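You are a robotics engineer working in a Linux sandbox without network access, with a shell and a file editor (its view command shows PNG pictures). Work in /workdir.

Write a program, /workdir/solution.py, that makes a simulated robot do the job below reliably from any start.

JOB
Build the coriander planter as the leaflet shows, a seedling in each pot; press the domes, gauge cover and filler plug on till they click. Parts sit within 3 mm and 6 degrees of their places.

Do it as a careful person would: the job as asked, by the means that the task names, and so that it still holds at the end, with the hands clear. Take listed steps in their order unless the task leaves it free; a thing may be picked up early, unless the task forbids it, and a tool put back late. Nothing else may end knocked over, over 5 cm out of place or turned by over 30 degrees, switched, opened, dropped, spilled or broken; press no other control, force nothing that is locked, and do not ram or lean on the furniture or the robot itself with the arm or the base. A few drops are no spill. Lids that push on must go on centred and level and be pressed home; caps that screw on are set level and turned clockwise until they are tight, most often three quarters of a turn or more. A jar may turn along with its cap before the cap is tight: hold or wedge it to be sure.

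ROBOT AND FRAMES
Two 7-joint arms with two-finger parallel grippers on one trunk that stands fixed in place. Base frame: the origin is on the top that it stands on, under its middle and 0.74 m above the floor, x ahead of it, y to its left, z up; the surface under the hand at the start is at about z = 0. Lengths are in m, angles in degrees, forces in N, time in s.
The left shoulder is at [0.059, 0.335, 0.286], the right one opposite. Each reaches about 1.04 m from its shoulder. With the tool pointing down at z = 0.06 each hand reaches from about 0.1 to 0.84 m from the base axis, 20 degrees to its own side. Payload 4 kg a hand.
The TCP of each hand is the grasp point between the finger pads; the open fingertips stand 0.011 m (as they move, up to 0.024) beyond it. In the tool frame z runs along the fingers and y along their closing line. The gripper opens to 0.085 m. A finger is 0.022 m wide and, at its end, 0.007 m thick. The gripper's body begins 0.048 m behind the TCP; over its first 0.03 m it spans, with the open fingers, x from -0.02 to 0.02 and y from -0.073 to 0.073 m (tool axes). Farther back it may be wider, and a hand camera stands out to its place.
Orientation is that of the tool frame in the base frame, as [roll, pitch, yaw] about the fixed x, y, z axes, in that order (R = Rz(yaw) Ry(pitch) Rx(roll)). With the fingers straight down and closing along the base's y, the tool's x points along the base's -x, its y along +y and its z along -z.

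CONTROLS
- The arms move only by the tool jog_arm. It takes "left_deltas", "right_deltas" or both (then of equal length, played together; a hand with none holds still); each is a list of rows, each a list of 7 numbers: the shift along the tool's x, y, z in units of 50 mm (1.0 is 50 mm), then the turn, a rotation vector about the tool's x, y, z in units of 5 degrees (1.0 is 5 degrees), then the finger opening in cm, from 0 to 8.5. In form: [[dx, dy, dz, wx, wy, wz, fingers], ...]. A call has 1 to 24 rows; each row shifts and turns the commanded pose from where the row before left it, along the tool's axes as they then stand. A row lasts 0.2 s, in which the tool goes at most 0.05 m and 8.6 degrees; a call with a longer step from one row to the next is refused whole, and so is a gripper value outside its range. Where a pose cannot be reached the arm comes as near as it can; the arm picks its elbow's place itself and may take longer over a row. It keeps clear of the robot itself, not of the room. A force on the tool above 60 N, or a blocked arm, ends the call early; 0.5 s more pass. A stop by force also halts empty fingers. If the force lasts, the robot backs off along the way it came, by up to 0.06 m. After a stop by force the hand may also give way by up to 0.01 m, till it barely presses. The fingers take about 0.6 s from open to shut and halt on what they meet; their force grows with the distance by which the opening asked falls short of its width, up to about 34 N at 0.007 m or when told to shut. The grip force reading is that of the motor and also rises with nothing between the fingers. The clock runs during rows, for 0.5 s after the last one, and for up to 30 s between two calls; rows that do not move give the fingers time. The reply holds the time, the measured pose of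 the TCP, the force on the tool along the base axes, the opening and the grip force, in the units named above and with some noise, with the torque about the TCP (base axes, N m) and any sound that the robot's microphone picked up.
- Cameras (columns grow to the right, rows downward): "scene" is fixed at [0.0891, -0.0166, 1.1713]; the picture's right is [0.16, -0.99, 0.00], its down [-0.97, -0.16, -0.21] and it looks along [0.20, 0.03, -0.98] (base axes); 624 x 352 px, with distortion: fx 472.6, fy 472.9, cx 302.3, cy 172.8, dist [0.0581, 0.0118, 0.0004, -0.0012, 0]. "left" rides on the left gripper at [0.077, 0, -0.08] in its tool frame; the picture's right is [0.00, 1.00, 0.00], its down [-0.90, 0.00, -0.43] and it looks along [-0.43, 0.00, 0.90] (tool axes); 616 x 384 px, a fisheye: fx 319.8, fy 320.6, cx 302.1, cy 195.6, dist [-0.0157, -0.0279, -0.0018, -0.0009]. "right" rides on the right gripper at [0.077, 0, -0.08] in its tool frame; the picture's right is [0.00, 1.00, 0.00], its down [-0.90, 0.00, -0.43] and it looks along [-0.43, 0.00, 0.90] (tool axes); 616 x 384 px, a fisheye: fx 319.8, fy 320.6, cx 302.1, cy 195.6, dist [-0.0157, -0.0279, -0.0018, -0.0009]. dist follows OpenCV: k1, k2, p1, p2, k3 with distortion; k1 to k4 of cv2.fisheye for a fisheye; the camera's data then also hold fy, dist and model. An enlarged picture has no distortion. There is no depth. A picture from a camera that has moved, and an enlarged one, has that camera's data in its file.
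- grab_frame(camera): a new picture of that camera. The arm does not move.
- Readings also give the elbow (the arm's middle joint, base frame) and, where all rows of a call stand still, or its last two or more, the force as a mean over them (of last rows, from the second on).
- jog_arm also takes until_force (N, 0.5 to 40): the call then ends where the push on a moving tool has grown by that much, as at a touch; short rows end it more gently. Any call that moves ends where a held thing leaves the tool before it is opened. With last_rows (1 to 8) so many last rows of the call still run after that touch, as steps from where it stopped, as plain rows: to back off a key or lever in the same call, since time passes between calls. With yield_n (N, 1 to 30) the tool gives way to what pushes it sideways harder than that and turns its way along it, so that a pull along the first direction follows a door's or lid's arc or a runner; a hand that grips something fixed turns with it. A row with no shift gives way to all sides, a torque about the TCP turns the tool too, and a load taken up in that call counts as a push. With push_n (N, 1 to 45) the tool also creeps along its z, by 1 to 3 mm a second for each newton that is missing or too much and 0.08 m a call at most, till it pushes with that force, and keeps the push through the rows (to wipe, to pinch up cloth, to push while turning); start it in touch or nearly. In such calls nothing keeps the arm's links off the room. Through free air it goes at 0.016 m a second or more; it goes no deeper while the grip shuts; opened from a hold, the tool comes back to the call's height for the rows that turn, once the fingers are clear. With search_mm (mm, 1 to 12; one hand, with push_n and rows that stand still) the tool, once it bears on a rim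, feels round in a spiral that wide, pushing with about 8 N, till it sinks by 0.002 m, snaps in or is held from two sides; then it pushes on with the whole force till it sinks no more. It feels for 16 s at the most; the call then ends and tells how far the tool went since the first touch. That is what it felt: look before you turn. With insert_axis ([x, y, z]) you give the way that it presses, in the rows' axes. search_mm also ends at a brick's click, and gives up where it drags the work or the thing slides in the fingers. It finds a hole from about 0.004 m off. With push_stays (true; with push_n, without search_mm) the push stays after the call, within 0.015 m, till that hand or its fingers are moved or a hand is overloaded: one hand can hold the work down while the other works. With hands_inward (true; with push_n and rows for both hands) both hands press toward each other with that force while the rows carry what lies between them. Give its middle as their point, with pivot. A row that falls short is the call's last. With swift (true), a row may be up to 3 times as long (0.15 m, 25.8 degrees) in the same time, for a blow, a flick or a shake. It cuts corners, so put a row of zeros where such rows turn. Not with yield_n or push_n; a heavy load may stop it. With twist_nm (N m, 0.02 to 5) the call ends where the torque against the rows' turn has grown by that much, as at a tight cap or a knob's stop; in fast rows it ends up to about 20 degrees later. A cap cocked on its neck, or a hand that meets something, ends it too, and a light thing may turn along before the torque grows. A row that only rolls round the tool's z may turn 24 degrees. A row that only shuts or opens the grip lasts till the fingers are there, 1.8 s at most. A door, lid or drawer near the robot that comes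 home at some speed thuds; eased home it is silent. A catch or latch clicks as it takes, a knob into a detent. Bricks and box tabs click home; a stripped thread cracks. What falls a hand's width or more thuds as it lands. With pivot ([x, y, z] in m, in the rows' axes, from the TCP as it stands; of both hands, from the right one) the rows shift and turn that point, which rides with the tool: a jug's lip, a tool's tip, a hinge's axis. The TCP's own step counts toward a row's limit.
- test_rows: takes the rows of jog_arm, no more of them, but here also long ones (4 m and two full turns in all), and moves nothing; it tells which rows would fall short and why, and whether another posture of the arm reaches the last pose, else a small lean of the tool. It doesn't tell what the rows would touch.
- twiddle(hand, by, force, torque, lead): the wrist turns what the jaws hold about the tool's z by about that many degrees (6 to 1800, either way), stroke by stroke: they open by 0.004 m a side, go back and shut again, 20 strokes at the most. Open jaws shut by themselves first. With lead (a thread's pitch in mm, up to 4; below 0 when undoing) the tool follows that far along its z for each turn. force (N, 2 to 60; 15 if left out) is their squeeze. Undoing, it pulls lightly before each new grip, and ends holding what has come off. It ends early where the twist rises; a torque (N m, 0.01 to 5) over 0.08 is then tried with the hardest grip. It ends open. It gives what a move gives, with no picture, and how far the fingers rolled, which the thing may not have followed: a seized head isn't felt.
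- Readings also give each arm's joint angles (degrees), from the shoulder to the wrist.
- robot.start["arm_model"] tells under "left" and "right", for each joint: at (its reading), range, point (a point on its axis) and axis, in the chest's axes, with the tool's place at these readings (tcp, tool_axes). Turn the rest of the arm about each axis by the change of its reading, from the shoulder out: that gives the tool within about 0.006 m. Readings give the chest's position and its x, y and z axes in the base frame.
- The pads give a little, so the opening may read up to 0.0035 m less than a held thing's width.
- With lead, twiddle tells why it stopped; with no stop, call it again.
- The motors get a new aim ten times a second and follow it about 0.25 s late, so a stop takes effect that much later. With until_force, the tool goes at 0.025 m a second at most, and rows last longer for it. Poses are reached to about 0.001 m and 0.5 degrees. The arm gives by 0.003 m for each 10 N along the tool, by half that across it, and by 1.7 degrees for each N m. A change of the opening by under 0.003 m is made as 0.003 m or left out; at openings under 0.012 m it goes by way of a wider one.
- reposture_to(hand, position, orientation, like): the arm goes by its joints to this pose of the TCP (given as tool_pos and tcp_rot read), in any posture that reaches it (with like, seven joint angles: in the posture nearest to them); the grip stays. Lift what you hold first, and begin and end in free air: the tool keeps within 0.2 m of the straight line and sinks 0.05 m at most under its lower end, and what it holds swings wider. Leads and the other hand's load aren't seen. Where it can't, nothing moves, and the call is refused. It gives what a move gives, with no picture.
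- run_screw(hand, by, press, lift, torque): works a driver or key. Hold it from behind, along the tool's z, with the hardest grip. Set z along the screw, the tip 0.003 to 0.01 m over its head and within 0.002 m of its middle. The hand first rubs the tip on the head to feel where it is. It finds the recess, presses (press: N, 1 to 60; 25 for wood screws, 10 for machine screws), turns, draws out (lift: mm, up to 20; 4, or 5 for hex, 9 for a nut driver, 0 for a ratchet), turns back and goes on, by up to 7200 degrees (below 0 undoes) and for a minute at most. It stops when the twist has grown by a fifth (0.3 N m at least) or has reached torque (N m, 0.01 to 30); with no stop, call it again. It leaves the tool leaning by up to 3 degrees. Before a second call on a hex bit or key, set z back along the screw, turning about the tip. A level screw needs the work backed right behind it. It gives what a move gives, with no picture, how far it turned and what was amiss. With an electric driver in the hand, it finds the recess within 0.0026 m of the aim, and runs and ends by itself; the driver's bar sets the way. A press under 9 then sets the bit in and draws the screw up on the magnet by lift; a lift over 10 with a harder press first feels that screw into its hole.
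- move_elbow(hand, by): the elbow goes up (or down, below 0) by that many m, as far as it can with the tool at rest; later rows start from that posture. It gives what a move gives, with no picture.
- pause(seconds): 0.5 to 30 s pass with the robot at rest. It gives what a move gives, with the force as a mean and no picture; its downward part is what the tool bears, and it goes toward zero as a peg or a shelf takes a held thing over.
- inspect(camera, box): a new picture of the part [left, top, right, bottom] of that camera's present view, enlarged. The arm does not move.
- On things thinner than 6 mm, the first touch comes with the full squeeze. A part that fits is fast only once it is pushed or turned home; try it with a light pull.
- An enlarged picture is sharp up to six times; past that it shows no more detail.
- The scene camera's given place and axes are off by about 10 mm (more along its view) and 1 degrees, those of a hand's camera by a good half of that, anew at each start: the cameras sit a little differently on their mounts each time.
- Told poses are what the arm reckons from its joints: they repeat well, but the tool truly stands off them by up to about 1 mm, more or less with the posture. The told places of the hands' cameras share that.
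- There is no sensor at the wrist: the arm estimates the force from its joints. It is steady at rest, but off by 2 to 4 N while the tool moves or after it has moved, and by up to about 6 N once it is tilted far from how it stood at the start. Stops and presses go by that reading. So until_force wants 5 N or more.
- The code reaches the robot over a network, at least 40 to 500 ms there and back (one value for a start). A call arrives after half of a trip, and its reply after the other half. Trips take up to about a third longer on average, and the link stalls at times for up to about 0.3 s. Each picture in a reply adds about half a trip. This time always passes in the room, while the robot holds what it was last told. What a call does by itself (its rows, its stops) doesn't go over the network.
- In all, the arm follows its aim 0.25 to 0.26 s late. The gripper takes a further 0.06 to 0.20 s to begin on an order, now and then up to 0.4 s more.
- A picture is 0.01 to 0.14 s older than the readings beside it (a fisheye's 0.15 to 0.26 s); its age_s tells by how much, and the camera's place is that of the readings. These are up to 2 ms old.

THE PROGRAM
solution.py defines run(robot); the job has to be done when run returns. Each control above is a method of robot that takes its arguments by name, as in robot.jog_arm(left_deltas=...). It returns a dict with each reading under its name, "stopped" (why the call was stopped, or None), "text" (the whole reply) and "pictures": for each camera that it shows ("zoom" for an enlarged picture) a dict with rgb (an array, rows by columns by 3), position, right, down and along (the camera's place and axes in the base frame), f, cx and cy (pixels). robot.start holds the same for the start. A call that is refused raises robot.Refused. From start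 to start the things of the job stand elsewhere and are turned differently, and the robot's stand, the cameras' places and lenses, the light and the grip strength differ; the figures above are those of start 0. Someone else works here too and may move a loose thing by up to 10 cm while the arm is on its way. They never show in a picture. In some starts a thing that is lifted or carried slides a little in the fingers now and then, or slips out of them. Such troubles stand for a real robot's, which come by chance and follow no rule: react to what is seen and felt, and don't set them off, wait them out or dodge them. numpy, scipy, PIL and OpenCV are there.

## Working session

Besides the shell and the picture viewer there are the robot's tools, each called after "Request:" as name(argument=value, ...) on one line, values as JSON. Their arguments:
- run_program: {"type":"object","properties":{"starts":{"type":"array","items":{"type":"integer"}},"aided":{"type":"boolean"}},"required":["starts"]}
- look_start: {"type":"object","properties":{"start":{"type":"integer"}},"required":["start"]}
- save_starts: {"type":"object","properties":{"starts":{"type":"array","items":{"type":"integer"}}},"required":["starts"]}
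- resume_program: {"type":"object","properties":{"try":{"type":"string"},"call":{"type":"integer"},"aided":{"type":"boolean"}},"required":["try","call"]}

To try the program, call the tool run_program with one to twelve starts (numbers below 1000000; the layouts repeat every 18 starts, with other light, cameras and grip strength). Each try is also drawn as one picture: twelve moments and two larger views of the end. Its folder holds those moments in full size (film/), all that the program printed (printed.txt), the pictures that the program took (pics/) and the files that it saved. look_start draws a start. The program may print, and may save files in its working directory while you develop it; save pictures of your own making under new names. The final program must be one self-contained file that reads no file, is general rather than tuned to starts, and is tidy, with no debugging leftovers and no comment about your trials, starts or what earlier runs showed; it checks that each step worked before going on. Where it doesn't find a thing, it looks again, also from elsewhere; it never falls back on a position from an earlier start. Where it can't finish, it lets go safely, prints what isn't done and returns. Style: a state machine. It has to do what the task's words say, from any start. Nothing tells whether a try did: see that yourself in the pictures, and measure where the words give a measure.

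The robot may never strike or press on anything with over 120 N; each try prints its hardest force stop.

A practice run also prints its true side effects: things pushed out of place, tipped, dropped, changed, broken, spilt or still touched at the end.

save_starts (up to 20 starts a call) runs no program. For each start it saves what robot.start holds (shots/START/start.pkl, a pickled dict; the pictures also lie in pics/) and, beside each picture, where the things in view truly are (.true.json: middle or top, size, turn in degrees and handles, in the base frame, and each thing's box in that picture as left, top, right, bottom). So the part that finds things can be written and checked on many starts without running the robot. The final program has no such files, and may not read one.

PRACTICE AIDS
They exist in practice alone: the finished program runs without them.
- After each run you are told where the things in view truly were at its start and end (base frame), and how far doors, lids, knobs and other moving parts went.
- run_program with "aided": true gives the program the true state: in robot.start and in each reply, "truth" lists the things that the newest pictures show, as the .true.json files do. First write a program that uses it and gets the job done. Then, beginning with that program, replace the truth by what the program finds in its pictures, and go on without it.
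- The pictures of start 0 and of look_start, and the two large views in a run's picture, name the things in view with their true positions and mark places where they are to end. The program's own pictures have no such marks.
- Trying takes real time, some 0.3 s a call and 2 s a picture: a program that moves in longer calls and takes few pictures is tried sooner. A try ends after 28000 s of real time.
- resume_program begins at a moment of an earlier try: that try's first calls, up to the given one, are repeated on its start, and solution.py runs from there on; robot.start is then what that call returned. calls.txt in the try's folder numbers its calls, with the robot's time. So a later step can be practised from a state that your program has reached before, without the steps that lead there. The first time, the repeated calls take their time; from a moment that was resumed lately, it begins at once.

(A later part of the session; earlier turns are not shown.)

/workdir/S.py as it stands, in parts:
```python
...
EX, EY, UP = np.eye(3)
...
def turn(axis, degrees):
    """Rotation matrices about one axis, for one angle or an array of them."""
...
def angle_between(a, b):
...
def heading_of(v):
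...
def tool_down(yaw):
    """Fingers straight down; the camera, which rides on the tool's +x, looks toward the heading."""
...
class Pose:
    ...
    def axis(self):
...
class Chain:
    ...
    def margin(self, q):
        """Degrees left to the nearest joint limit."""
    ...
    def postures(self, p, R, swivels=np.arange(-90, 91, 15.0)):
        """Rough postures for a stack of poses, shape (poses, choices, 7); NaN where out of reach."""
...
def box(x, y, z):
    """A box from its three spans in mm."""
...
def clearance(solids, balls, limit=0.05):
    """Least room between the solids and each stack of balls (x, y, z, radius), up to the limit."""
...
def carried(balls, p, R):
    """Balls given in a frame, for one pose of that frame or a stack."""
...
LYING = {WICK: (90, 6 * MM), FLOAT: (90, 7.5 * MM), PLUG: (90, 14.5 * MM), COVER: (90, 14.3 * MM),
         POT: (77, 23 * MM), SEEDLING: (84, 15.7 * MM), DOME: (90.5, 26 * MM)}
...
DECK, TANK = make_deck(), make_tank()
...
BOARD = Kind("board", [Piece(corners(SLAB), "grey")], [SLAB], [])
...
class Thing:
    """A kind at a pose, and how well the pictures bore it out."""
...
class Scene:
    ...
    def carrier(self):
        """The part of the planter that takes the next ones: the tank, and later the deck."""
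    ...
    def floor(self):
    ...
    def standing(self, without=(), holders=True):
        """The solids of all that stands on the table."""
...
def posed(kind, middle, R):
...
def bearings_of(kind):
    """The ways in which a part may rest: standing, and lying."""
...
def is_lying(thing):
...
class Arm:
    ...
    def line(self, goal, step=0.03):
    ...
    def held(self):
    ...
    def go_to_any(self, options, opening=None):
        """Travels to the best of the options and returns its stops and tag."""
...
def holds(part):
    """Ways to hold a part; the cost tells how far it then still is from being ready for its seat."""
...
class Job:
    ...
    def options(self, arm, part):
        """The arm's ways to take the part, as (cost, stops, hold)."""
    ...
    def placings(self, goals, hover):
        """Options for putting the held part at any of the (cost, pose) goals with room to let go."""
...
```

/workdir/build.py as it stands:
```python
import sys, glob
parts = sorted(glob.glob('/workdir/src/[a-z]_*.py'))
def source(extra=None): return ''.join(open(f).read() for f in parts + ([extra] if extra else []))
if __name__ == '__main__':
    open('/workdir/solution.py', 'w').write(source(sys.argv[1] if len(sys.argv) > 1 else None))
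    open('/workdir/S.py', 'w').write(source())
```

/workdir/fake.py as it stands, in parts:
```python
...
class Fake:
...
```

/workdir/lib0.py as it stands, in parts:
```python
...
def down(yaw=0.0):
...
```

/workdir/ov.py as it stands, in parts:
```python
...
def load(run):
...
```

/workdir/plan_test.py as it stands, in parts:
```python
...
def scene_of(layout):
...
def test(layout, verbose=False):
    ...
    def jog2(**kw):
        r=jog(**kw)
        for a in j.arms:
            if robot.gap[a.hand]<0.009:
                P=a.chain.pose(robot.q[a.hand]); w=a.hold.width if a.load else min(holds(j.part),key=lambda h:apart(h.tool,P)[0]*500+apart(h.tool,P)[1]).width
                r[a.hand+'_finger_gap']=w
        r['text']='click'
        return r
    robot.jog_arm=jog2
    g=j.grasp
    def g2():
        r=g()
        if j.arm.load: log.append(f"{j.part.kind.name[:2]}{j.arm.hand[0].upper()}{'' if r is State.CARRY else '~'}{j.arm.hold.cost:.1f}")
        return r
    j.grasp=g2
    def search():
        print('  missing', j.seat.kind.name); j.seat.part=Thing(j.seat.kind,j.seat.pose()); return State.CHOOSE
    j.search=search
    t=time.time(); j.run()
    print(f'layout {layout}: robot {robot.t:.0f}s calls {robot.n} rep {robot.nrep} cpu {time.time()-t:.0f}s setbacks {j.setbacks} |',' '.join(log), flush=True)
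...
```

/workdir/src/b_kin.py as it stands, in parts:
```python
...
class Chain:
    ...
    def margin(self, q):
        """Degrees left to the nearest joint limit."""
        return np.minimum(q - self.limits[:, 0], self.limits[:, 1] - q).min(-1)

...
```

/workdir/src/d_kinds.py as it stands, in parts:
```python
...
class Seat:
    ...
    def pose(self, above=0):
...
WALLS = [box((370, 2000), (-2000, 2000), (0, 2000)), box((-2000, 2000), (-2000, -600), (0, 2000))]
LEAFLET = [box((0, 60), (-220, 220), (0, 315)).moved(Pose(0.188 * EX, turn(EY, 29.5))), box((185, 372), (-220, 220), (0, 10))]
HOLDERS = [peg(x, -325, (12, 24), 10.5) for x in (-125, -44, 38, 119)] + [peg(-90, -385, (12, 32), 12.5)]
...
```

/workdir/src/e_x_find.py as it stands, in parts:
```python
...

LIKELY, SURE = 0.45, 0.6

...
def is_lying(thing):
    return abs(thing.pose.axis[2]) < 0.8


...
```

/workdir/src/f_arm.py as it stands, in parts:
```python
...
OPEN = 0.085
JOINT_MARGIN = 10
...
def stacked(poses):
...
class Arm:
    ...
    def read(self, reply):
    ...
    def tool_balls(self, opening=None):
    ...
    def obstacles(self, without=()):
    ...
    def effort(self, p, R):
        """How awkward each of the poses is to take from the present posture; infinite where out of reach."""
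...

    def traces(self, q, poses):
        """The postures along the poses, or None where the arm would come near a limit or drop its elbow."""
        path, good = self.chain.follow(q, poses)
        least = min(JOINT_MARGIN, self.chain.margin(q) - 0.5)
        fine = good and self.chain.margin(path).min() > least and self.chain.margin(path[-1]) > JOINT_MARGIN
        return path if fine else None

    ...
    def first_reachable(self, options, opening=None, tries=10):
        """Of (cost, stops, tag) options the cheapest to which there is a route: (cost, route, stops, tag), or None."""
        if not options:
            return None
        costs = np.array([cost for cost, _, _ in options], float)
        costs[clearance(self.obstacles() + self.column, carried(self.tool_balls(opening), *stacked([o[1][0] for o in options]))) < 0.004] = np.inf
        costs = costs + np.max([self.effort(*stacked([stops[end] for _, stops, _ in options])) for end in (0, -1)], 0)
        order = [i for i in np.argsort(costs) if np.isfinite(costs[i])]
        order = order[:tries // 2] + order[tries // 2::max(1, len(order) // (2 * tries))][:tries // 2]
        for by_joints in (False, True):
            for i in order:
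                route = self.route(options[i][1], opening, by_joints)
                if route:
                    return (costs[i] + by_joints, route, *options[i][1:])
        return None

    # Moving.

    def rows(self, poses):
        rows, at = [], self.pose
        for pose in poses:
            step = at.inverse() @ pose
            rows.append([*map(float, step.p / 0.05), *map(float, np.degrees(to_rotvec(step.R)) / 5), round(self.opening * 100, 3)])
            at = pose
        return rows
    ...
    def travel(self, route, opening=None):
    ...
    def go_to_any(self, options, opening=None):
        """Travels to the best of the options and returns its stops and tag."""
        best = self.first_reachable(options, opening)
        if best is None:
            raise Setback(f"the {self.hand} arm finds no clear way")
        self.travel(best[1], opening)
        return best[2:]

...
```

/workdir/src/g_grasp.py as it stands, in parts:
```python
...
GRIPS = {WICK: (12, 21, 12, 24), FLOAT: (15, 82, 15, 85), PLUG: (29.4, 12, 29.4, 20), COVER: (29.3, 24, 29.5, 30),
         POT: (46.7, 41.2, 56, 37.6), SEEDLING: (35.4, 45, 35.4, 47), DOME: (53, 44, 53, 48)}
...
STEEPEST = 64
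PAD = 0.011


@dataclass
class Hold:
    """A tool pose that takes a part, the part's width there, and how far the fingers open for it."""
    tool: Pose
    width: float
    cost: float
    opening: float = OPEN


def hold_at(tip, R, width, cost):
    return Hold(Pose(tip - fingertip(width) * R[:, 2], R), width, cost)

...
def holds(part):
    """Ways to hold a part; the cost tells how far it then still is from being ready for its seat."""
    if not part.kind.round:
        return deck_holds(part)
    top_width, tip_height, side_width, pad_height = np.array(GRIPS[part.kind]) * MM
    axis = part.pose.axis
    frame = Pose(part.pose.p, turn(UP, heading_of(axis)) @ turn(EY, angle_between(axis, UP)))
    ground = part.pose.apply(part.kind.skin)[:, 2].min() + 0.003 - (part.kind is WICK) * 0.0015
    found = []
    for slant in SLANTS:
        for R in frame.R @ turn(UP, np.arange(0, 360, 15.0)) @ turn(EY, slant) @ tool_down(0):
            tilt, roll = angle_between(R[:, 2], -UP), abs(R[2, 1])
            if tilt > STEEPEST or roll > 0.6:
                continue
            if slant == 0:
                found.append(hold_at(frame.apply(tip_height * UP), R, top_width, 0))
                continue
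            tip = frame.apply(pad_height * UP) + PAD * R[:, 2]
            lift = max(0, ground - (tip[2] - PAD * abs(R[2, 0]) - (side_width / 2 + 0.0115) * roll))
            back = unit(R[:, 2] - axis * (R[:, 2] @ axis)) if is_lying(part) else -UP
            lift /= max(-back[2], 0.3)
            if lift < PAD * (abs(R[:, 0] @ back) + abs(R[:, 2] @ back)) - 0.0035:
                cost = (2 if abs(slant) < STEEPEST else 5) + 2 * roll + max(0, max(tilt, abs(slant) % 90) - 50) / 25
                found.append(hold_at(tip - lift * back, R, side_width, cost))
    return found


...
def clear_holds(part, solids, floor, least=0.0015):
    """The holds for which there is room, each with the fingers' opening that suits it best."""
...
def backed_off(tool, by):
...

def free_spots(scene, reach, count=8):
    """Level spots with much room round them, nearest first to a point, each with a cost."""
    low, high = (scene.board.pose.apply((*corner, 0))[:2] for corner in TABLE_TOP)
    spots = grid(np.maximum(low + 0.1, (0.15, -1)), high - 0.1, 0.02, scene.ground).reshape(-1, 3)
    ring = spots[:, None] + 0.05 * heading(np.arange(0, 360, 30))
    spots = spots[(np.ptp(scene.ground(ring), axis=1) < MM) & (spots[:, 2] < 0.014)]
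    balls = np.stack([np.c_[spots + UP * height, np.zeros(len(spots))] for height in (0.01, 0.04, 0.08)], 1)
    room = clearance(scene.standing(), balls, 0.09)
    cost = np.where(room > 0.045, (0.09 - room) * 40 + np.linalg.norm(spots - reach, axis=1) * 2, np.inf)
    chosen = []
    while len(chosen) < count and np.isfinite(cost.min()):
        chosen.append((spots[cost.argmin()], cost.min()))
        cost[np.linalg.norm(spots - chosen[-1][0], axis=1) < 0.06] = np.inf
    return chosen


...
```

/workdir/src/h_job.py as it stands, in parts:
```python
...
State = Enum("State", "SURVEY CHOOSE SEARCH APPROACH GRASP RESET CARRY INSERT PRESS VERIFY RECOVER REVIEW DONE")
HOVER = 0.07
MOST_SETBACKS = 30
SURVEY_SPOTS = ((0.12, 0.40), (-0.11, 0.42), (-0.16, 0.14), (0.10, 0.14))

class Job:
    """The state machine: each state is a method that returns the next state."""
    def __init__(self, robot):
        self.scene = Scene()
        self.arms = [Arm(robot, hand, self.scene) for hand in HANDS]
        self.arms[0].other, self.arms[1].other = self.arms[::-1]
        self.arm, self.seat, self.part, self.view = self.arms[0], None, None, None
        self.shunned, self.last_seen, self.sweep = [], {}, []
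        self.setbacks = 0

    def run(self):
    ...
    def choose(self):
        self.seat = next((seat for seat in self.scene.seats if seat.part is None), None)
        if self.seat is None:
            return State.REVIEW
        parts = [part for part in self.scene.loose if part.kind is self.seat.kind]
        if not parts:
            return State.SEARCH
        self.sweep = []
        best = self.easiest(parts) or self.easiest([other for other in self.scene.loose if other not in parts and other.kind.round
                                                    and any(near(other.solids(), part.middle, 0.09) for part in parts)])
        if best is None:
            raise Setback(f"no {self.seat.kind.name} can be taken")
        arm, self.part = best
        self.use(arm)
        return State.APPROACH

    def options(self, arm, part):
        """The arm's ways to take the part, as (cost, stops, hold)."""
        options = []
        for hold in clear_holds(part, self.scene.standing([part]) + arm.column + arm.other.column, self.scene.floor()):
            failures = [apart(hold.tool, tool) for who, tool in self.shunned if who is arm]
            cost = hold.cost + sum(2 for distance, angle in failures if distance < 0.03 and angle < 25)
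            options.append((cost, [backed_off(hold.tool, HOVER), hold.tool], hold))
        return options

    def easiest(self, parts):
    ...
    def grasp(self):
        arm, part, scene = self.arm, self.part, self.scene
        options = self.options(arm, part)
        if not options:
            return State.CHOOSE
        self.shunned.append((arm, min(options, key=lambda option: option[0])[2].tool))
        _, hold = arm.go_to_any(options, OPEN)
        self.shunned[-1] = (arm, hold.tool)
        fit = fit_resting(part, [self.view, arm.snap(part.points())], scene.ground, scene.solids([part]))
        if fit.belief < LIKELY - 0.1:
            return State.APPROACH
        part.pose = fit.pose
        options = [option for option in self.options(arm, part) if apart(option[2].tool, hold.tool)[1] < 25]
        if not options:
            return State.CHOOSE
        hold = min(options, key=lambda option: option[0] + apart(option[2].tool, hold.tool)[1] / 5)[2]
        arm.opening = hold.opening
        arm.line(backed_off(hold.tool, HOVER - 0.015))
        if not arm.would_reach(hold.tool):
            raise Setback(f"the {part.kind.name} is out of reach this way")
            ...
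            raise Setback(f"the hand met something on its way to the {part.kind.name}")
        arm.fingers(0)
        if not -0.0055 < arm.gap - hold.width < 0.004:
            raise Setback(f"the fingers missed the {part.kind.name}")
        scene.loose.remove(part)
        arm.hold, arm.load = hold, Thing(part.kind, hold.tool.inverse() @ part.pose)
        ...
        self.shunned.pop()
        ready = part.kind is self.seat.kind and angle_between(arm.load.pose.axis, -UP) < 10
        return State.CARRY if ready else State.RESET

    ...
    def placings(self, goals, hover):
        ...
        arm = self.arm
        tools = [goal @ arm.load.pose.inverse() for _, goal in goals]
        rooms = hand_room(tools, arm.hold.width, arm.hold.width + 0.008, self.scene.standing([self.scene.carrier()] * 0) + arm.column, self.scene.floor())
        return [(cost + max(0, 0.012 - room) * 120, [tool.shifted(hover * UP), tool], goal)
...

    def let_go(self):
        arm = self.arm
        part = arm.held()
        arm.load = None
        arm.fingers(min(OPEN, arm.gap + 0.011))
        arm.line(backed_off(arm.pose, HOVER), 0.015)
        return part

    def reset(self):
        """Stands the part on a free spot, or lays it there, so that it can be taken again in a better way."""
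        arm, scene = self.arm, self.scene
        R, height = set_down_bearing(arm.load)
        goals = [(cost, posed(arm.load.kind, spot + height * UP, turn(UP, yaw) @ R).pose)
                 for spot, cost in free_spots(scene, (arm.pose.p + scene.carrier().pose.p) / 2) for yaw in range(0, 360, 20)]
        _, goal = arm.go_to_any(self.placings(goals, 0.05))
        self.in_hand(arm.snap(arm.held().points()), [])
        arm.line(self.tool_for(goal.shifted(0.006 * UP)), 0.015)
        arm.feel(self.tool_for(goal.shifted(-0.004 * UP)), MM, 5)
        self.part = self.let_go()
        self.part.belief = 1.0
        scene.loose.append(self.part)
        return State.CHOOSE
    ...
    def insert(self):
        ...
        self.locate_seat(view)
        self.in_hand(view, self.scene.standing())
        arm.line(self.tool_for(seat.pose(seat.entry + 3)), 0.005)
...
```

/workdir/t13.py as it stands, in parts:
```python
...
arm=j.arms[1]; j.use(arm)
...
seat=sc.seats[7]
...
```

View /workdir/tmp/a.png

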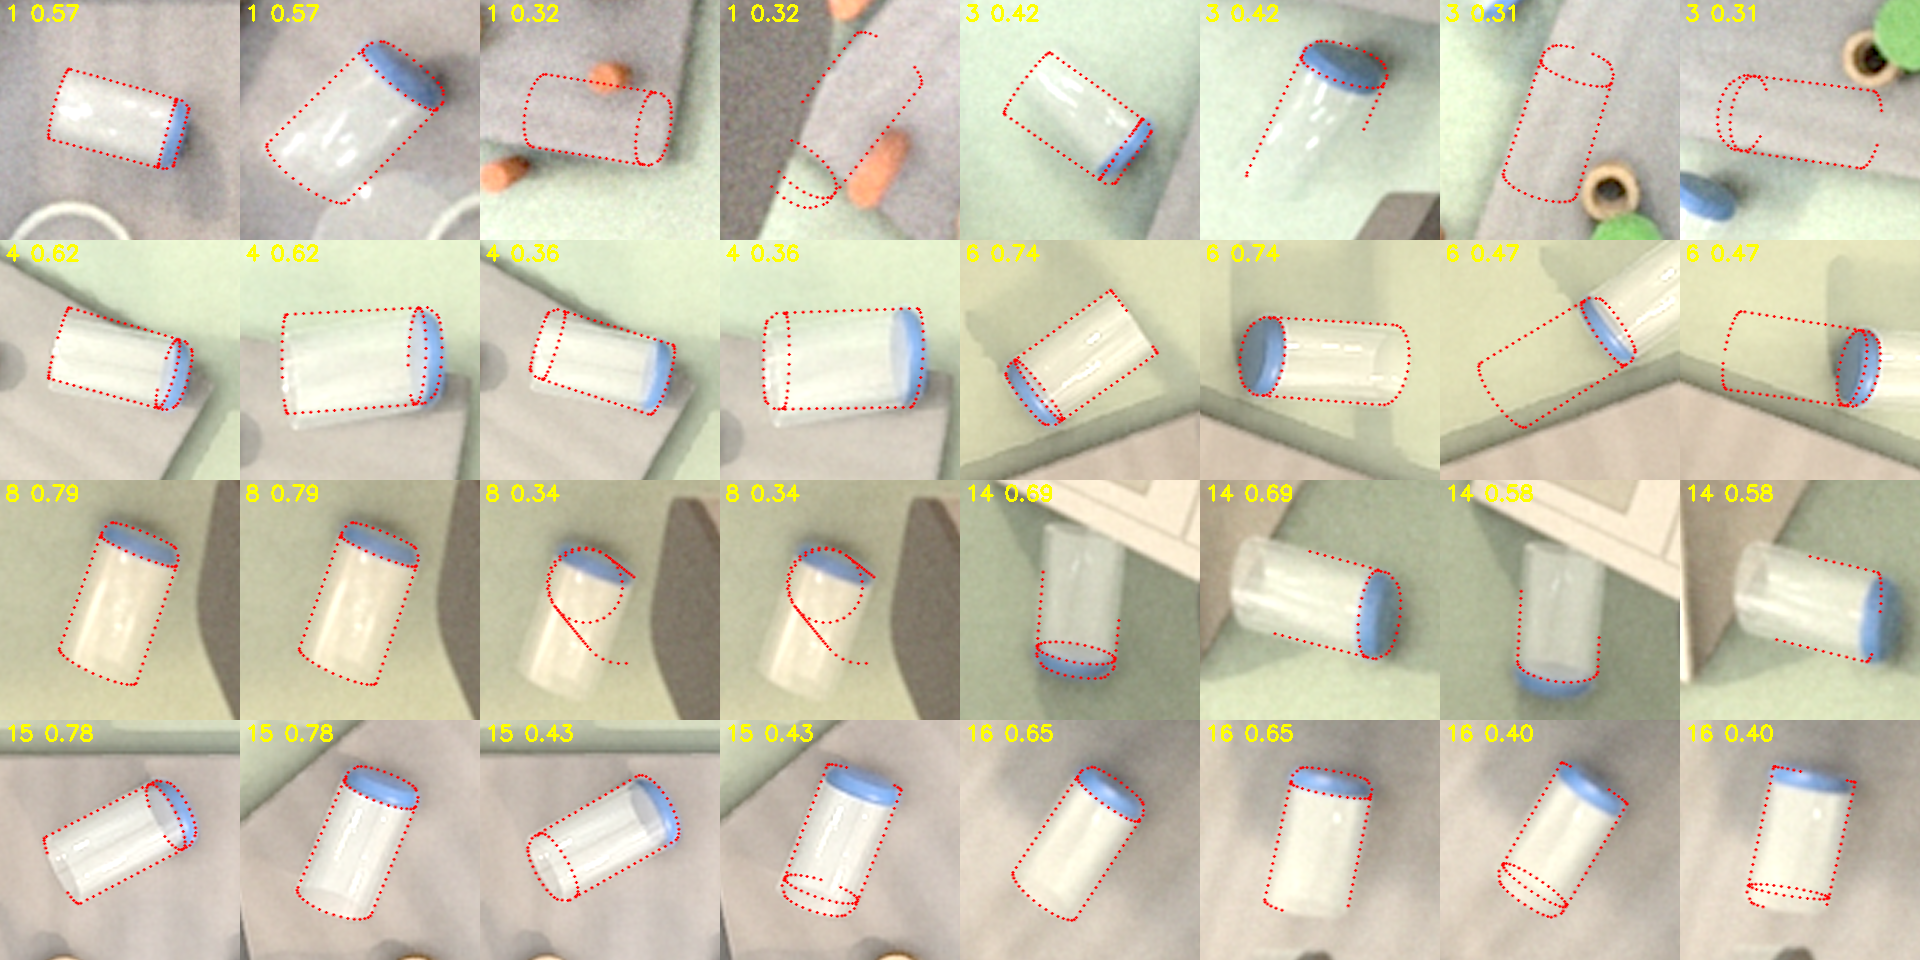

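```bash
cd /workdir && export OMP_NUM_THREADS=1 OPENBLAS_NUM_THREADS=1 && python3 - <<'EOF'
p='src/f_arm.py'; s=open(p).read()
old=s[s.index("        order = [i for i in np.argsort(costs)"):s.index("    # Moving.")]
new='''        order = [i for i in np.argsort(costs) if np.isfinite(costs[i])]
        order = order[:tries // 2] + order[tries // 2::max(1, len(order) // tries)][:tries]
        for _, by_joints, i in sorted((costs[i] + 1.5 * by_joints, by_joints, i) for i in order for by_joints in (False, True)):
            route = self.route(options[i][1], opening, by_joints)
            if route:
                return (route, *options[i][1:])
        return None

'''
s=s.replace(old,new).replace("(cost, route, stops, tag), or None","(route, stops, tag), or None")
s=s.replace('''        self.travel(best[1], opening)
        return best[2:]''','''        self.travel(best[0], opening)
        return best[1:]''')
open(p,'w').write(s)
p='src/g_grasp.py'; s=open(p).read()
s=s.replace("(2 if abs(slant) < STEEPEST else 5)","(4 if abs(slant) < STEEPEST else 8)")
open(p,'w').write(s)
p='src/e_x_find.py'; s=open(p).read()
s=s.replace("LIKELY, SURE = 0.45, 0.6","LIKELY, SURE = 0.41, 0.62")
open(p,'w').write(s)
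p='src/d_kinds.py'; s=open(p).read()
s=s.replace("box((0, 60), (-220, 220), (0, 315))","box((0, 25), (-220, 220), (0, 315))").replace("box((185, 372), (-220, 220), (0, 10))","box((185, 372), (-220, 220), (0, 3))")
open(p,'w').write(s)
EOF
python3 build.py x_debug.py; cat >> t13.py <<'EOF'
j.seat=seat; j.arm=arm
o=j.placings([(0,seat.pose()@Pose(np.zeros(3),turn(UP,y))) for y in range(0,360,15)],0.04)
print(len(o), clearance(arm.obstacles()+arm.column, carried(arm.tool_balls(), *stacked([x[1][0] for x in o]))).round(3), arm.effort(*stacked([x[1][0] for x in o])).round(1))
print([bool(arm.route(x[1])) for x in o], [bool(arm.route(x[1],None,True)) for x in o])
print(arm.tool_balls()[-5:])
EOF
python3 t13.py | tail -14
```

```text
 0.05 0.05 0.05 0.05 0.05 0.05 0.05 0.05 0.05 0.05]
[0.         0.         0.03575923]
[0.002 0.002 0.002 0.002 0.002 0.002 0.002 0.002 0.002 0.002 0.002 0.002
 0.002 0.002 0.002 0.002 0.002 0.002 0.002 0.002 0.002 0.002 0.002 0.002]
0.08581588220169886 [ 0.29041361 -0.08466933  0.07181588]
24 [0.026 0.027 0.024 0.019 0.016 0.016 0.016 0.016 0.016 0.018 0.022 0.027
 0.026 0.027 0.024 0.019 0.016 0.016 0.016 0.016 0.016 0.018 0.022 0.027] [2.3 2.2 2.2 2.2 2.1 2.  2.  2.  2.  2.  1.9 1.9 1.8 1.8 1.8 1.8 1.8 1.8
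 2.6 2.6 2.6 2.6 2.5 2.4]
[False, False, False, False, False, False, False, False, False, False, False, False, False, False, False, False, False, False, False, False, False, False, False, False] [False, False, False, False, False, False, False, False, False, False, False, False, False, False, False, False, False, False, False, False, False, False, False, False]
[[-0.00397947 -0.0064161   0.01860923  0.00715   ]
 [-0.00665437 -0.00356677  0.01860923  0.00715   ]
 [-0.00754624  0.00023827  0.01860923  0.00715   ]
 [-0.0064161   0.00397947  0.01860923  0.00715   ]
 [-0.00356677  0.00665437  0.01860923  0.00715   ]]
```

```bash
cd /workdir && export OMP_NUM_THREADS=1 OPENBLAS_NUM_THREADS=1 && cat >> t13.py <<'EOF'
print(arm.chain.limits.tolist(), arm.q)
for P in (o[0][1][0], o[0][1][1], Pose(np.array([0.27,-0.47,0.1]),tool_down(180)), Pose(np.array([0.17,-0.3,0.03]),tool_down(180))):
    q=arm.chain.postures(P.p[None],P.R[None],np.array([0.,30,60]))[0]; m=arm.chain.margin(q); print(P.p.round(3)); print(np.c_[q,m][m>0].round(0))
print(arm.chain.upper, arm.chain.fore, arm.chain.hand)
EOF
python3 t13.py | tail -32
```

```text
[[  28.    5.    0.  136.   -0.   39.  -30.    9.]
 [ -40.   24.  -87.  136.   33.   48.  -72.    9.]
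 [ -40.   24.  -87.  136. -147.  -48.  108.    9.]
 [ 140.  -24.   93.  136.   33.   48.  -72.    9.]
 [ 140.  -24.   93.  136. -147.  -48.  108.    9.]
 [ -36.   46. -104.  136.   49.   68.  -99.    9.]
 [ -36.   46. -104.  136. -131.  -68.   81.    9.]
 [ 144.  -46.   76.  136.   49.   68.  -99.    9.]
 [ 144.  -46.   76.  136. -131.  -68.   81.    9.]]
[ 0.266 -0.221  0.11 ]
[[  28.   12.    0.  140.   -0.   28.  -30.    5.]
 [ -27.   27.  -73.  140.   43.   40.  -81.    5.]
 [ -27.   27.  -73.  140. -137.  -40.   99.    5.]
 [ 153.  -27.  107.  140.   43.   40.  -81.    5.]
 [ 153.  -27.  107.  140. -137.  -40.   99.    5.]
 [ -31.   49.  -96.  140.   57.   63. -106.    5.]
 [ -31.   49.  -96.  140. -123.  -63.   74.    5.]
 [ 149.  -49.   84.  140.   57.   63. -106.    5.]
 [ 149.  -49.   84.  140. -123.  -63.   74.    5.]]
[ 0.27 -0.47  0.1 ]
[[ -34.   16.    0.  138.   -0.   26.   34.    7.]
 [ -84.   29.  -67.  138.   45.   39.  -19.    7.]
 [ -84.   29.  -67.  138. -135.  -39.  161.    7.]
 [  96.  -29.  113.  138.   45.   39.  -19.    7.]
 [  96.  -29.  113.  138. -135.  -39.  161.    7.]
 [ -90.   51.  -92.  138.   60.   63.  -42.    7.]
 [ -90.   51.  -92.  138. -120.  -63.  138.    7.]
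 [  90.  -51.   88.  138.   60.   63.  -42.    7.]
 [  90.  -51.   88.  138. -120.  -63.  138.    7.]]
[ 0.17 -0.3   0.03]
[]
0.4208215812119998 0.31437051249068215 0.30950007042150496
```

```bash
cd /workdir && export OMP_NUM_THREADS=1 OPENBLAS_NUM_THREADS=1 && python3 t13.py | grep '^\[\[-1'; python3 - <<'EOF'
p='src/b_kin.py'; s=open(p).read()
s=s.replace('''        """Degrees left to the nearest joint limit."""
        return np.minimum(q - self.limits[:, 0], self.limits[:, 1] - q).min(-1)''','''        """Degrees left to the nearest joint limit or to a straight elbow; the elbow's bend is foreseen well and may come closer."""
        left = np.minimum(q - self.limits[:, 0], self.limits[:, 1] - q) * (1, 1, 1, 3, 1, 1, 1)
        return np.minimum(left.min(-1), q[..., 3] - 10)''')
open(p,'w').write(s)
p='src/f_arm.py'; s=open(p).read()
s=s.replace('''    def traces(self''','''    def reaches_down(self, points):
        """Whether the hand can work at each of the points with its fingers straight down."""
        points = np.reshape(points, (-1, 3))
        R = np.broadcast_to(tool_down(180), (len(points), 3, 3))
        return np.all([self.chain.margin(self.chain.postures(points + UP * up, R, np.zeros(1))).max(-1) > JOINT_MARGIN + 1
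                       for up in (0, 0.03, 0.1)], 0)

    def traces(self''')
open(p,'w').write(s)
p='src/g_grasp.py'; s=open(p).read()
s=s.replace('''def free_spots(scene, reach, count=8):
    """Level spots with much room round them, nearest first to a point, each with a cost."""''','''def free_spots(scene, reach, arms, count=8):
    """Level spots within the arms' reach with much room round them, rather near a point, each with a cost."""''')
s=s.replace('''    balls = np.stack([np.c_[spots''','''    for arm in arms:
        spots = spots[arm.reaches_down(spots + 0.04 * UP) & (np.linalg.norm(spots - arm.chain.shoulder, axis=1) > 0.4)]
    balls = np.stack([np.c_[spots''')
s=s.replace("(4 if abs(slant) < STEEPEST else 8)","REGRASP * (1 if abs(slant) < STEEPEST else 2)").replace("PAD = 0.011\n","PAD = 0.011\nREGRASP = 4\n")
s=s.replace('''    cost: float
    opening: float = OPEN
''','''    cost: float
    opening: float = OPEN

    def is_from_above(self, part):
        return angle_between(self.tool.axis, -part.pose.axis) < 5
''')
open(p,'w').write(s)
p='src/h_job.py'; s=open(p).read()
s=s.replace('''        options = []
        for hold in clear_holds(''','''        options, serves = [], self.serves(arm)
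        for hold in clear_holds(''')
s=s.replace('''            options.append((cost, [backed_off(hold.tool, HOVER), hold.tool], hold))
        return options
''','''            cost += REGRASP * (hold.is_from_above(part) and not serves)
            options.append((cost, [backed_off(hold.tool, HOVER), hold.tool], hold))
        return options

    def serves(self, arm):
        """Whether the arm reaches the present seat."""
        kind = self.seat.kind
        height = GRIPS[kind][1] + 20 if kind.round else 35
        return arm.reaches_down(self.seat.pose(height).p)[0]
''')
s=s.replace("ready = part.kind is self.seat.kind and angle_between(arm.load.pose.axis, -UP) < 10","ready = part.kind is self.seat.kind and hold.is_from_above(part) and self.serves(arm)")
s=s.replace('''        goals = [(cost, posed(arm.load.kind, spot + height * UP, turn(UP, yaw) @ R).pose)
                 for spot, cost in free_spots(scene, (arm.pose.p + scene.carrier().pose.p) / 2) for yaw in range(0, 360, 20)]''','''        spots = free_spots(scene, (arm.pose.p + scene.carrier().pose.p) / 2, [arm] if self.serves(arm) else self.arms)
        goals = [(cost, posed(arm.load.kind, spot + height * UP, turn(UP, yaw) @ R).pose) for spot, cost in spots for yaw in range(0, 360, 20)]''')
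s=s.replace("self.scene.standing([self.scene.carrier()] * 0)","self.scene.standing()")
open(p,'w').write(s)
EOF
python3 build.py x_debug.py; (python3 t11.py 008_start{0,1,2,3,4,5} 009_start{6,7} > tmp/a.txt 2>&1 &) ; python3 t11.py 009_start{8,9,11,12,14,15,16,17} > tmp/b.txt 2>&1; sleep 10;  python3 plan_test.py 7 3 | uniq -c
```

```text
[[-175.0, 175.0], [-126.0, 126.0], [-175.0, 175.0], [2.0, 145.0], [-175.0, 175.0], [-117.0, 117.0], [-175.0, 175.0]] [122.6 -30.   75.9  98.3  29.1  89.7 131.1]
Still running in the background as job /tmp/bash_jobs.1000/36af39299339 (pid 2872).
```

```bash
cd /workdir; J=/tmp/bash_jobs.1000/36af39299339; ls $J; cat $J/rc 2>/dev/null; tail -c 2500 $J/stdout; tail -c 1500 $J/stderr; ps aux | grep python | head; cat tmp/a.txt tmp/b.txt
```

```text
pid
stderr
stdout
waiter
[[-175.0, 175.0], [-126.0, 126.0], [-175.0, 175.0], [2.0, 145.0], [-175.0, 175.0], [-117.0, 117.0], [-175.0, 175.0]] [122.6 -30.   75.9  98.3  29.1  89.7 131.1]
agent     3016  0.0  0.0   4320  2636 ?        S    01:49   0:00 grep python
Traceback (most recent call last):
  File "/workdir/t11.py", line 10, in <module>
    t0=time.time(); take_stock(scene, views, *[b.pose.apply((*c,0))[:2] for c in TABLE_TOP])
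                    ~~~~~~~~~~^^^^^^^^^^^^^^^^^^^^^^^^^^^^^^^^^^^^^^^^^^^^^^^^^^^^^^^^^^^^^^
  File "/workdir/S.py", line 874, in take_stock
    found += [fit_resting(one, views, scene.ground, solids) for guess in guesses for one in variants(guess)]
                                                                                            ~~~~~~~~^^^^^^^
  File "/workdir/S.py", line 841, in variants
    others = [flip @ guess.pose.R] * (guess.kind in FLAT_TOPPED) + [np.eye(3)] * (guess.kind is PLUG and is_lying(guess))
                                                                   ~~~~~~~~~~~~^~~~~~~~~~~~~~~~~~~~~~~~~~~~~~~~~~~~~~~~~~
TypeError: can't multiply sequence by non-int of type 'numpy.bool'
Traceback (most recent call last):
  File "/workdir/t11.py", line 10, in <module>
    t0=time.time(); take_stock(scene, views, *[b.pose.apply((*c,0))[:2] for c in TABLE_TOP])
                    ~~~~~~~~~~^^^^^^^^^^^^^^^^^^^^^^^^^^^^^^^^^^^^^^^^^^^^^^^^^^^^^^^^^^^^^^
  File "/workdir/S.py", line 874, in take_stock
    found += [fit_resting(one, views, scene.ground, solids) for guess in guesses for one in variants(guess)]
                                                                                            ~~~~~~~~^^^^^^^
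  File "/workdir/S.py", line 841, in variants
    others = [flip @ guess.pose.R] * (guess.kind in FLAT_TOPPED) + [np.eye(3)] * (guess.kind is PLUG and is_lying(guess))
                                                                   ~~~~~~~~~~~~^~~~~~~~~~~~~~~~~~~~~~~~~~~~~~~~~~~~~~~~~~
TypeError: can't multiply sequence by non-int of type 'numpy.bool'
```

```bash
cd /workdir && export OMP_NUM_THREADS=1 OPENBLAS_NUM_THREADS=1 && kill -- -$(cat /tmp/bash_jobs.1000/36af39299339/pid); python3 - <<'EOF'
p='src/e_x_find.py'; s=open(p).read()
s=s.replace("    return abs(thing.pose.axis[2]) < 0.8","    return bool(abs(thing.pose.axis[2]) < 0.8)")
open(p,'w').write(s)
p='src/h_job.py'; s=open(p).read()
s=s.replace('''        self.seat = next((seat for seat in self.scene.seats if seat.part is None), None)
        if self.seat is None:
            return State.REVIEW
''','''        self.seat = next((seat for seat in self.scene.seats if seat.part is None), None)
        if self.seat is None:
            return State.REVIEW
        if self.tries[self.seat] >= MOST_TRIES:
            return State.DONE
''')
s=s.replace('''        self.sweep = []
        best =''','''        self.sweep = []
        self.tries[self.seat] += 1
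        best =''')
s=s.replace("        self.setbacks = 0\n","        self.setbacks, self.tries = 0, dict.fromkeys(self.scene.seats, 0)\n")
s=s.replace("MOST_SETBACKS = 30\n","MOST_SETBACKS, MOST_TRIES = 30, 14\n")
s=s.replace('''        if fit.belief < LIKELY - 0.1:
            return State.APPROACH''','''        if fit.belief < LIKELY - 0.1:
            part.belief = 1.0
            return State.CHOOSE''')
open(p,'w').write(s)
EOF
python3 build.py x_debug.py; (timeout 300 python3 t11.py 008_start{0,1,2,3,4,5} 009_start{6,7} 009_start{8,9,11,12,14,15,16,17} > tmp/a.txt 2>&1 &) ; timeout 250 python3 plan_test.py 7 | uniq -c; cat tmp/a.txt
```

```text
      1 carry: the left hand lost its part
      1   missing wick
      1 carry: the right hand lost its part
      1   missing float
     13 choose: no gauge cover can be taken
      1 Not fitted: gauge cover, pot, pot, pot, pot, seedling, seedling, seedling, seedling, dome, dome, dome, dome
      1 layout 7: robot 306s calls 143 rep 5 cpu 26s setbacks 15 | wiR0.0 wiR0.3 wiR0.0 wiL0.5 deL2.5 flR0.0 fiR0.0 gaR~8.7
0 17s wick 95U 93U 91U 78U floa 63U plug 75U? cove 77L? pot 93L 91U 90U 45L seed 95U 95U 95U 79U dome 86L? 84L 77U? 76L
```

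```bash
cd /workdir && export OMP_NUM_THREADS=1 OPENBLAS_NUM_THREADS=1 && python3 - <<'EOF'
p='src/h_job.py'; s=open(p).read()
s=s.replace('''        self.part = self.let_go()
        self.part.belief = 1.0
        scene.loose.append(self.part)''','''        self.let_go()
        scene.loose.append(Thing(kind, goal, 1.0))''')
s=s.replace('''        arm, scene = self.arm, self.scene
        R, height''','''        arm, scene, kind = self.arm, self.scene, self.arm.load.kind
        R, height''').replace("posed(arm.load.kind, spot +","posed(kind, spot +")
s=s.replace('''        part = arm.held()
        arm.load = None''','''        arm.load = None''').replace('''        arm.line(backed_off(arm.pose, HOVER), 0.015)
        return part
''','''        arm.line(backed_off(arm.pose, HOVER), 0.015)
''').replace("        part = self.let_go()\n","        self.let_go()\n")
open(p,'w').write(s)
p='plan_test.py'; s=open(p).read()
s=s.replace('''    robot.jog_arm=jog2
''','''    robot.jog_arm=jog2
    rep=robot.reposture_to
    def rep2(**kw):
        r=rep(**kw)
        for a in j.arms:
            if a.load: r[a.hand+'_finger_gap']=a.hold.width
        return r
    robot.reposture_to=rep2
''')
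open(p,'w').write(s)
EOF
python3 build.py x_debug.py; cat > t14.py <<'EOF'
from plan_test import *
from collections import Counter
d=scene_of(int(sys.argv[1])); j=Job(fake.Fake(int(sys.argv[1]))); sc=j.scene
sc.board=Thing(BOARD,Pose(*d['board'])); sc.seats[0].part=Thing(TANK,Pose(*d['fitted'][0]))
for k in LYING:
    R,h=bearings_of(k)[1][0]; t=posed(k,np.array([0.4,0.3,0.012+h]),R)
    c=Counter((round(angle_between(x.tool.axis,-t.pose.axis)),round(abs(x.tool.R[2,1]),1)) for x in clear_holds(t,[],sc.floor()))
    print(k.name, len(holds(t)), sorted(c))
print([(n,p.round(3),R[:,2].round(2)) for n,p,R,b in d['loose'] if 'cover' in n])
EOF
timeout 100 python3 t14.py 7 | sed 's/np.float64//g'; timeout 250 python3 plan_test.py 7 | uniq -c; cat tmp/a.txt
```

```text
wick 14 [(35, (0.0)), (45, (0.0)), (55, (0.0)), (63, (0.0)), (90, (0.0)), (115, (0.0)), (135, (0.0))]
float 14 [(35, (0.0)), (45, (0.0)), (55, (0.0)), (63, (0.0)), (90, (0.0)), (115, (0.0)), (135, (0.0))]
filler plug 42 [(35, (0.0)), (35, (0.3)), (45, (0.0)), (45, (0.3)), (55, (0.0)), (55, (0.3)), (63, (0.0)), (63, (0.3)), (90, (0.0)), (90, (0.3)), (115, (0.0)), (115, (0.3)), (135, (0.0)), (135, (0.3))]
gauge cover 42 [(35, (0.0)), (35, (0.3)), (45, (0.0)), (45, (0.3)), (55, (0.0)), (55, (0.3)), (63, (0.0)), (63, (0.3)), (90, (0.0)), (90, (0.3)), (115, (0.0)), (115, (0.3)), (135, (0.0)), (135, (0.3))]
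pot 72 [(20, (0.0)), (20, (0.3)), (20, (0.5)), (35, (0.0)), (35, (0.3)), (35, (0.5)), (45, (0.0)), (45, (0.3)), (45, (0.5)), (55, (0.0)), (55, (0.3)), (55, (0.5)), (63, (0.0)), (63, (0.3)), (63, (0.5)), (90, (0.0)), (90, (0.3)), (115, (0.0)), (115, (0.3)), (115, (0.5)), (135, (0.0)), (135, (0.3))]
seedling 42 [(35, (0.0)), (35, (0.3)), (45, (0.0)), (45, (0.3)), (55, (0.0)), (55, (0.3)), (63, (0.0)), (63, (0.3)), (90, (0.0)), (90, (0.3)), (115, (0.0)), (115, (0.3)), (135, (0.0)), (135, (0.3))]
dome 70 [(35, (0.0)), (35, (0.3)), (35, (0.5)), (45, (0.0)), (45, (0.3)), (45, (0.5)), (55, (0.0)), (55, (0.3)), (55, (0.5)), (63, (0.0)), (63, (0.3)), (63, (0.5)), (90, (0.0)), (90, (0.3)), (90, (0.5)), (115, (0.0)), (115, (0.3)), (115, (0.5)), (135, (0.0)), (135, (0.3)), (135, (0.5))]
[('gauge cover', array([ 0.351, -0.46 ,  0.024]), array([-0.98,  0.19,  0.04]))]
      1 Not fitted: gauge cover, pot, pot, pot, pot, seedling, seedling, seedling, seedling, dome, dome, dome, dome
      1 layout 7: robot 533s calls 269 rep 3 cpu 47s setbacks 0 | wiR0.0 wiR0.3 wiR0.0 wiL0.5 deL2.5 flR0.0 fiR0.0 gaR~8.7 gaR~8.0 gaR~8.0 gaR~8.0 gaR~8.0 gaR~8.0 gaR~8.0 gaR~8.0 gaR~8.0 gaR~8.0 gaR~8.0 gaR~8.0 gaR~8.0 gaR~8.0
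0 17s wick 95U 93U 91U 78U floa 63U plug 75U? cove 77L? pot 93L 91U 90U 45L seed 95U 95U 95U 79U dome 86L? 84L 77U? 76L
1 16s wick 76U 73U 65U 50U floa 45U plug 74U? cove 57L? pot 89U 88U 80U 67L seed 88U 85L 82U 81U dome 76U? 74L? 73L 65L?
2 16s wick 96U 94U 93U 90U floa 73U plug 64U? cove 80L? pot 84U 81L 81U 76L seed 88U 87U 82U 80U dome 96L? 94L 82L? 67L
3 17s wick 92U 90U 89U 81U floa 73U plug 80U? cove 42L? pot 91U 88U 86U 79L seed 90L 90L 85U 72U dome 86L 84L? 83L? 51L?
4 16s wick 84U 83U 79U 60U floa 69U plug 79U? cove 62L? pot 91U 87U 84L 73U seed 92U 82L 80U 78U dome 95L? 93U 83U? 53L
```

```bash
cd /workdir && export OMP_NUM_THREADS=1 OPENBLAS_NUM_THREADS=1 && python3 - <<'EOF'
p='src/h_job.py'; s=open(p).read()
s=s.replace('''        _, goal = arm.go_to_any(self.placings(goals, 0.05))
''','''        if is_lying(Thing(kind, goals[0][1])):
            axes = np.array([goal.axis for _, goal in goals])
            tools = [Pose(goal.p, turn(UP, heading_of(axis)) @ turn(EY, 45) @ tool_down(yaw))
                     for (_, goal), axis in zip(goals, axes) for yaw in (0, 180)]
            efforts = arm.effort(*stacked(tools)).reshape(-1, 2).min(1)
            goals = [(cost + effort, goal) for (cost, goal), effort in zip(goals, efforts)]
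        _, goal = arm.go_to_any(self.placings(goals, 0.05))
''')
open(p,'w').write(s)
EOF
python3 build.py x_debug.py; timeout 280 python3 plan_test.py 7 3 | uniq -c; cat tmp/a.txt | tail -11
```

```text
      1 carry: the right arm stopped on its way (it fell short)
      1 reset: the right arm stopped on its way (it fell short)
      4 grasp: the right arm finds no clear way
      1 reset: the right arm finds no clear way
      1 The planter is built.
      1 layout 7: robot 889s calls 388 rep 12 cpu 105s setbacks 7 | wiR0.0 wiR0.3 wiR0.0 wiL0.5 deL2.5 flR0.0 fiR0.0 gaR~8.7 gaR~4.4 gaR0.0 poL0.0 poL0.0 poR0.0 poR0.0 poR0.0 seL0.0 seL0.0 seL0.0 seL0.0 doR0.0 doR~5.0 doL0.0 doR~6.6 doR0.0 doR~5.4 doR0.0
      1 The planter is built.
      1 layout 3: robot 1003s calls 445 rep 6 cpu 91s setbacks 0 | wiR0.0 wiR0.1 wiR0.2 wiL~4.8 wiL0.0 deL0.0 flR0.0 fiL0.3 gaR~5.0 gaL0.0 poL0.0 poL0.0 poR~4.6 poL0.0 poL~4.0 poL0.0 seL0.0 seR~4.9 seL0.0 seL~8.0 seL~4.2 seL0.0 seL~8.2 seL~4.3 seL0.0 doL~4.0 doL0.0 doR~4.7 doR0.0 doR~4.5 doR0.0 doR~4.6 doR0.0
5 16s wick 83U 71U 68L? 63U floa 63U plug 66U? cove 80L? pot 91U 90U 89L 50L? seed 91L 88U 85U 84U dome 89L? 84L 76L? 70L
6 16s wick 95U 94U 89U 77U floa 85U plug 78U? cove 74L? pot 92U 91U 89L 81U seed 93L 87U 87L 84L dome 95L 94L? 82L? 73L
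7 16s wick 96U 92U 87U 87U floa 83U plug 78U? cove 84L? pot 92U 87U 84U 83U seed 95U 88U 77U 77U dome 92L? 89L? 89L 84U
8 16s wick 89U 85U 80U 67U floa 62U plug 74U? cove 79L? pot! 80U 79U 76U seed 93U 93U 89U 80L dome 95L 91L? 72L? 55L
9 16s wick 89U 87U 83U 60U floa 76U plug 82U? cove 85L? pot 92L 92L 88U 62U seed! 93U 88U 87U dome 91L? 89L 63L? 58L
11 17s wick 94U 93U 88U 84U floa 69U plug 71U? cove 63L? pot! 89U 85U 74U seed! 91U 85U 62L dome 91L? 88L 77L 59L?
12 16s wick 95U 95U 85U 78U floa 74U plug 76U? cove 90L? pot 97U 96L 87U 84L seed 94U 94U 92L 71U dome 93L? 92L 88L? 78L
14 17s wick 95U 94U 90U 89L floa 54U plug 63U? cove 70L? pot 91U 88U 86L 78U seed 94U 92U 83U 76U dome 95L? 93L 91L? 45L?
15 18s wick 93U 93U 89U 76U floa 82U plug 66U? cove 78L? pot 93L 91U 89U 88U seed 96U 94L 90U 88U dome 94L? 91L? 86L 85U
16 17s wick 95U 94U 84U 65U floa 65U plug 66U? cove 65L? pot 71U 68U 68U 64L seed 84L 72U 69L 62U dome 93L? 86L? 81L 46L?
17 16s wick 95U 92U 77L 75U floa 68U plug 77U? cove 79L? pot 90U 89U 88U 88L seed 96U 96L 95U 89U dome 86L 84U? 78L 58L?
```

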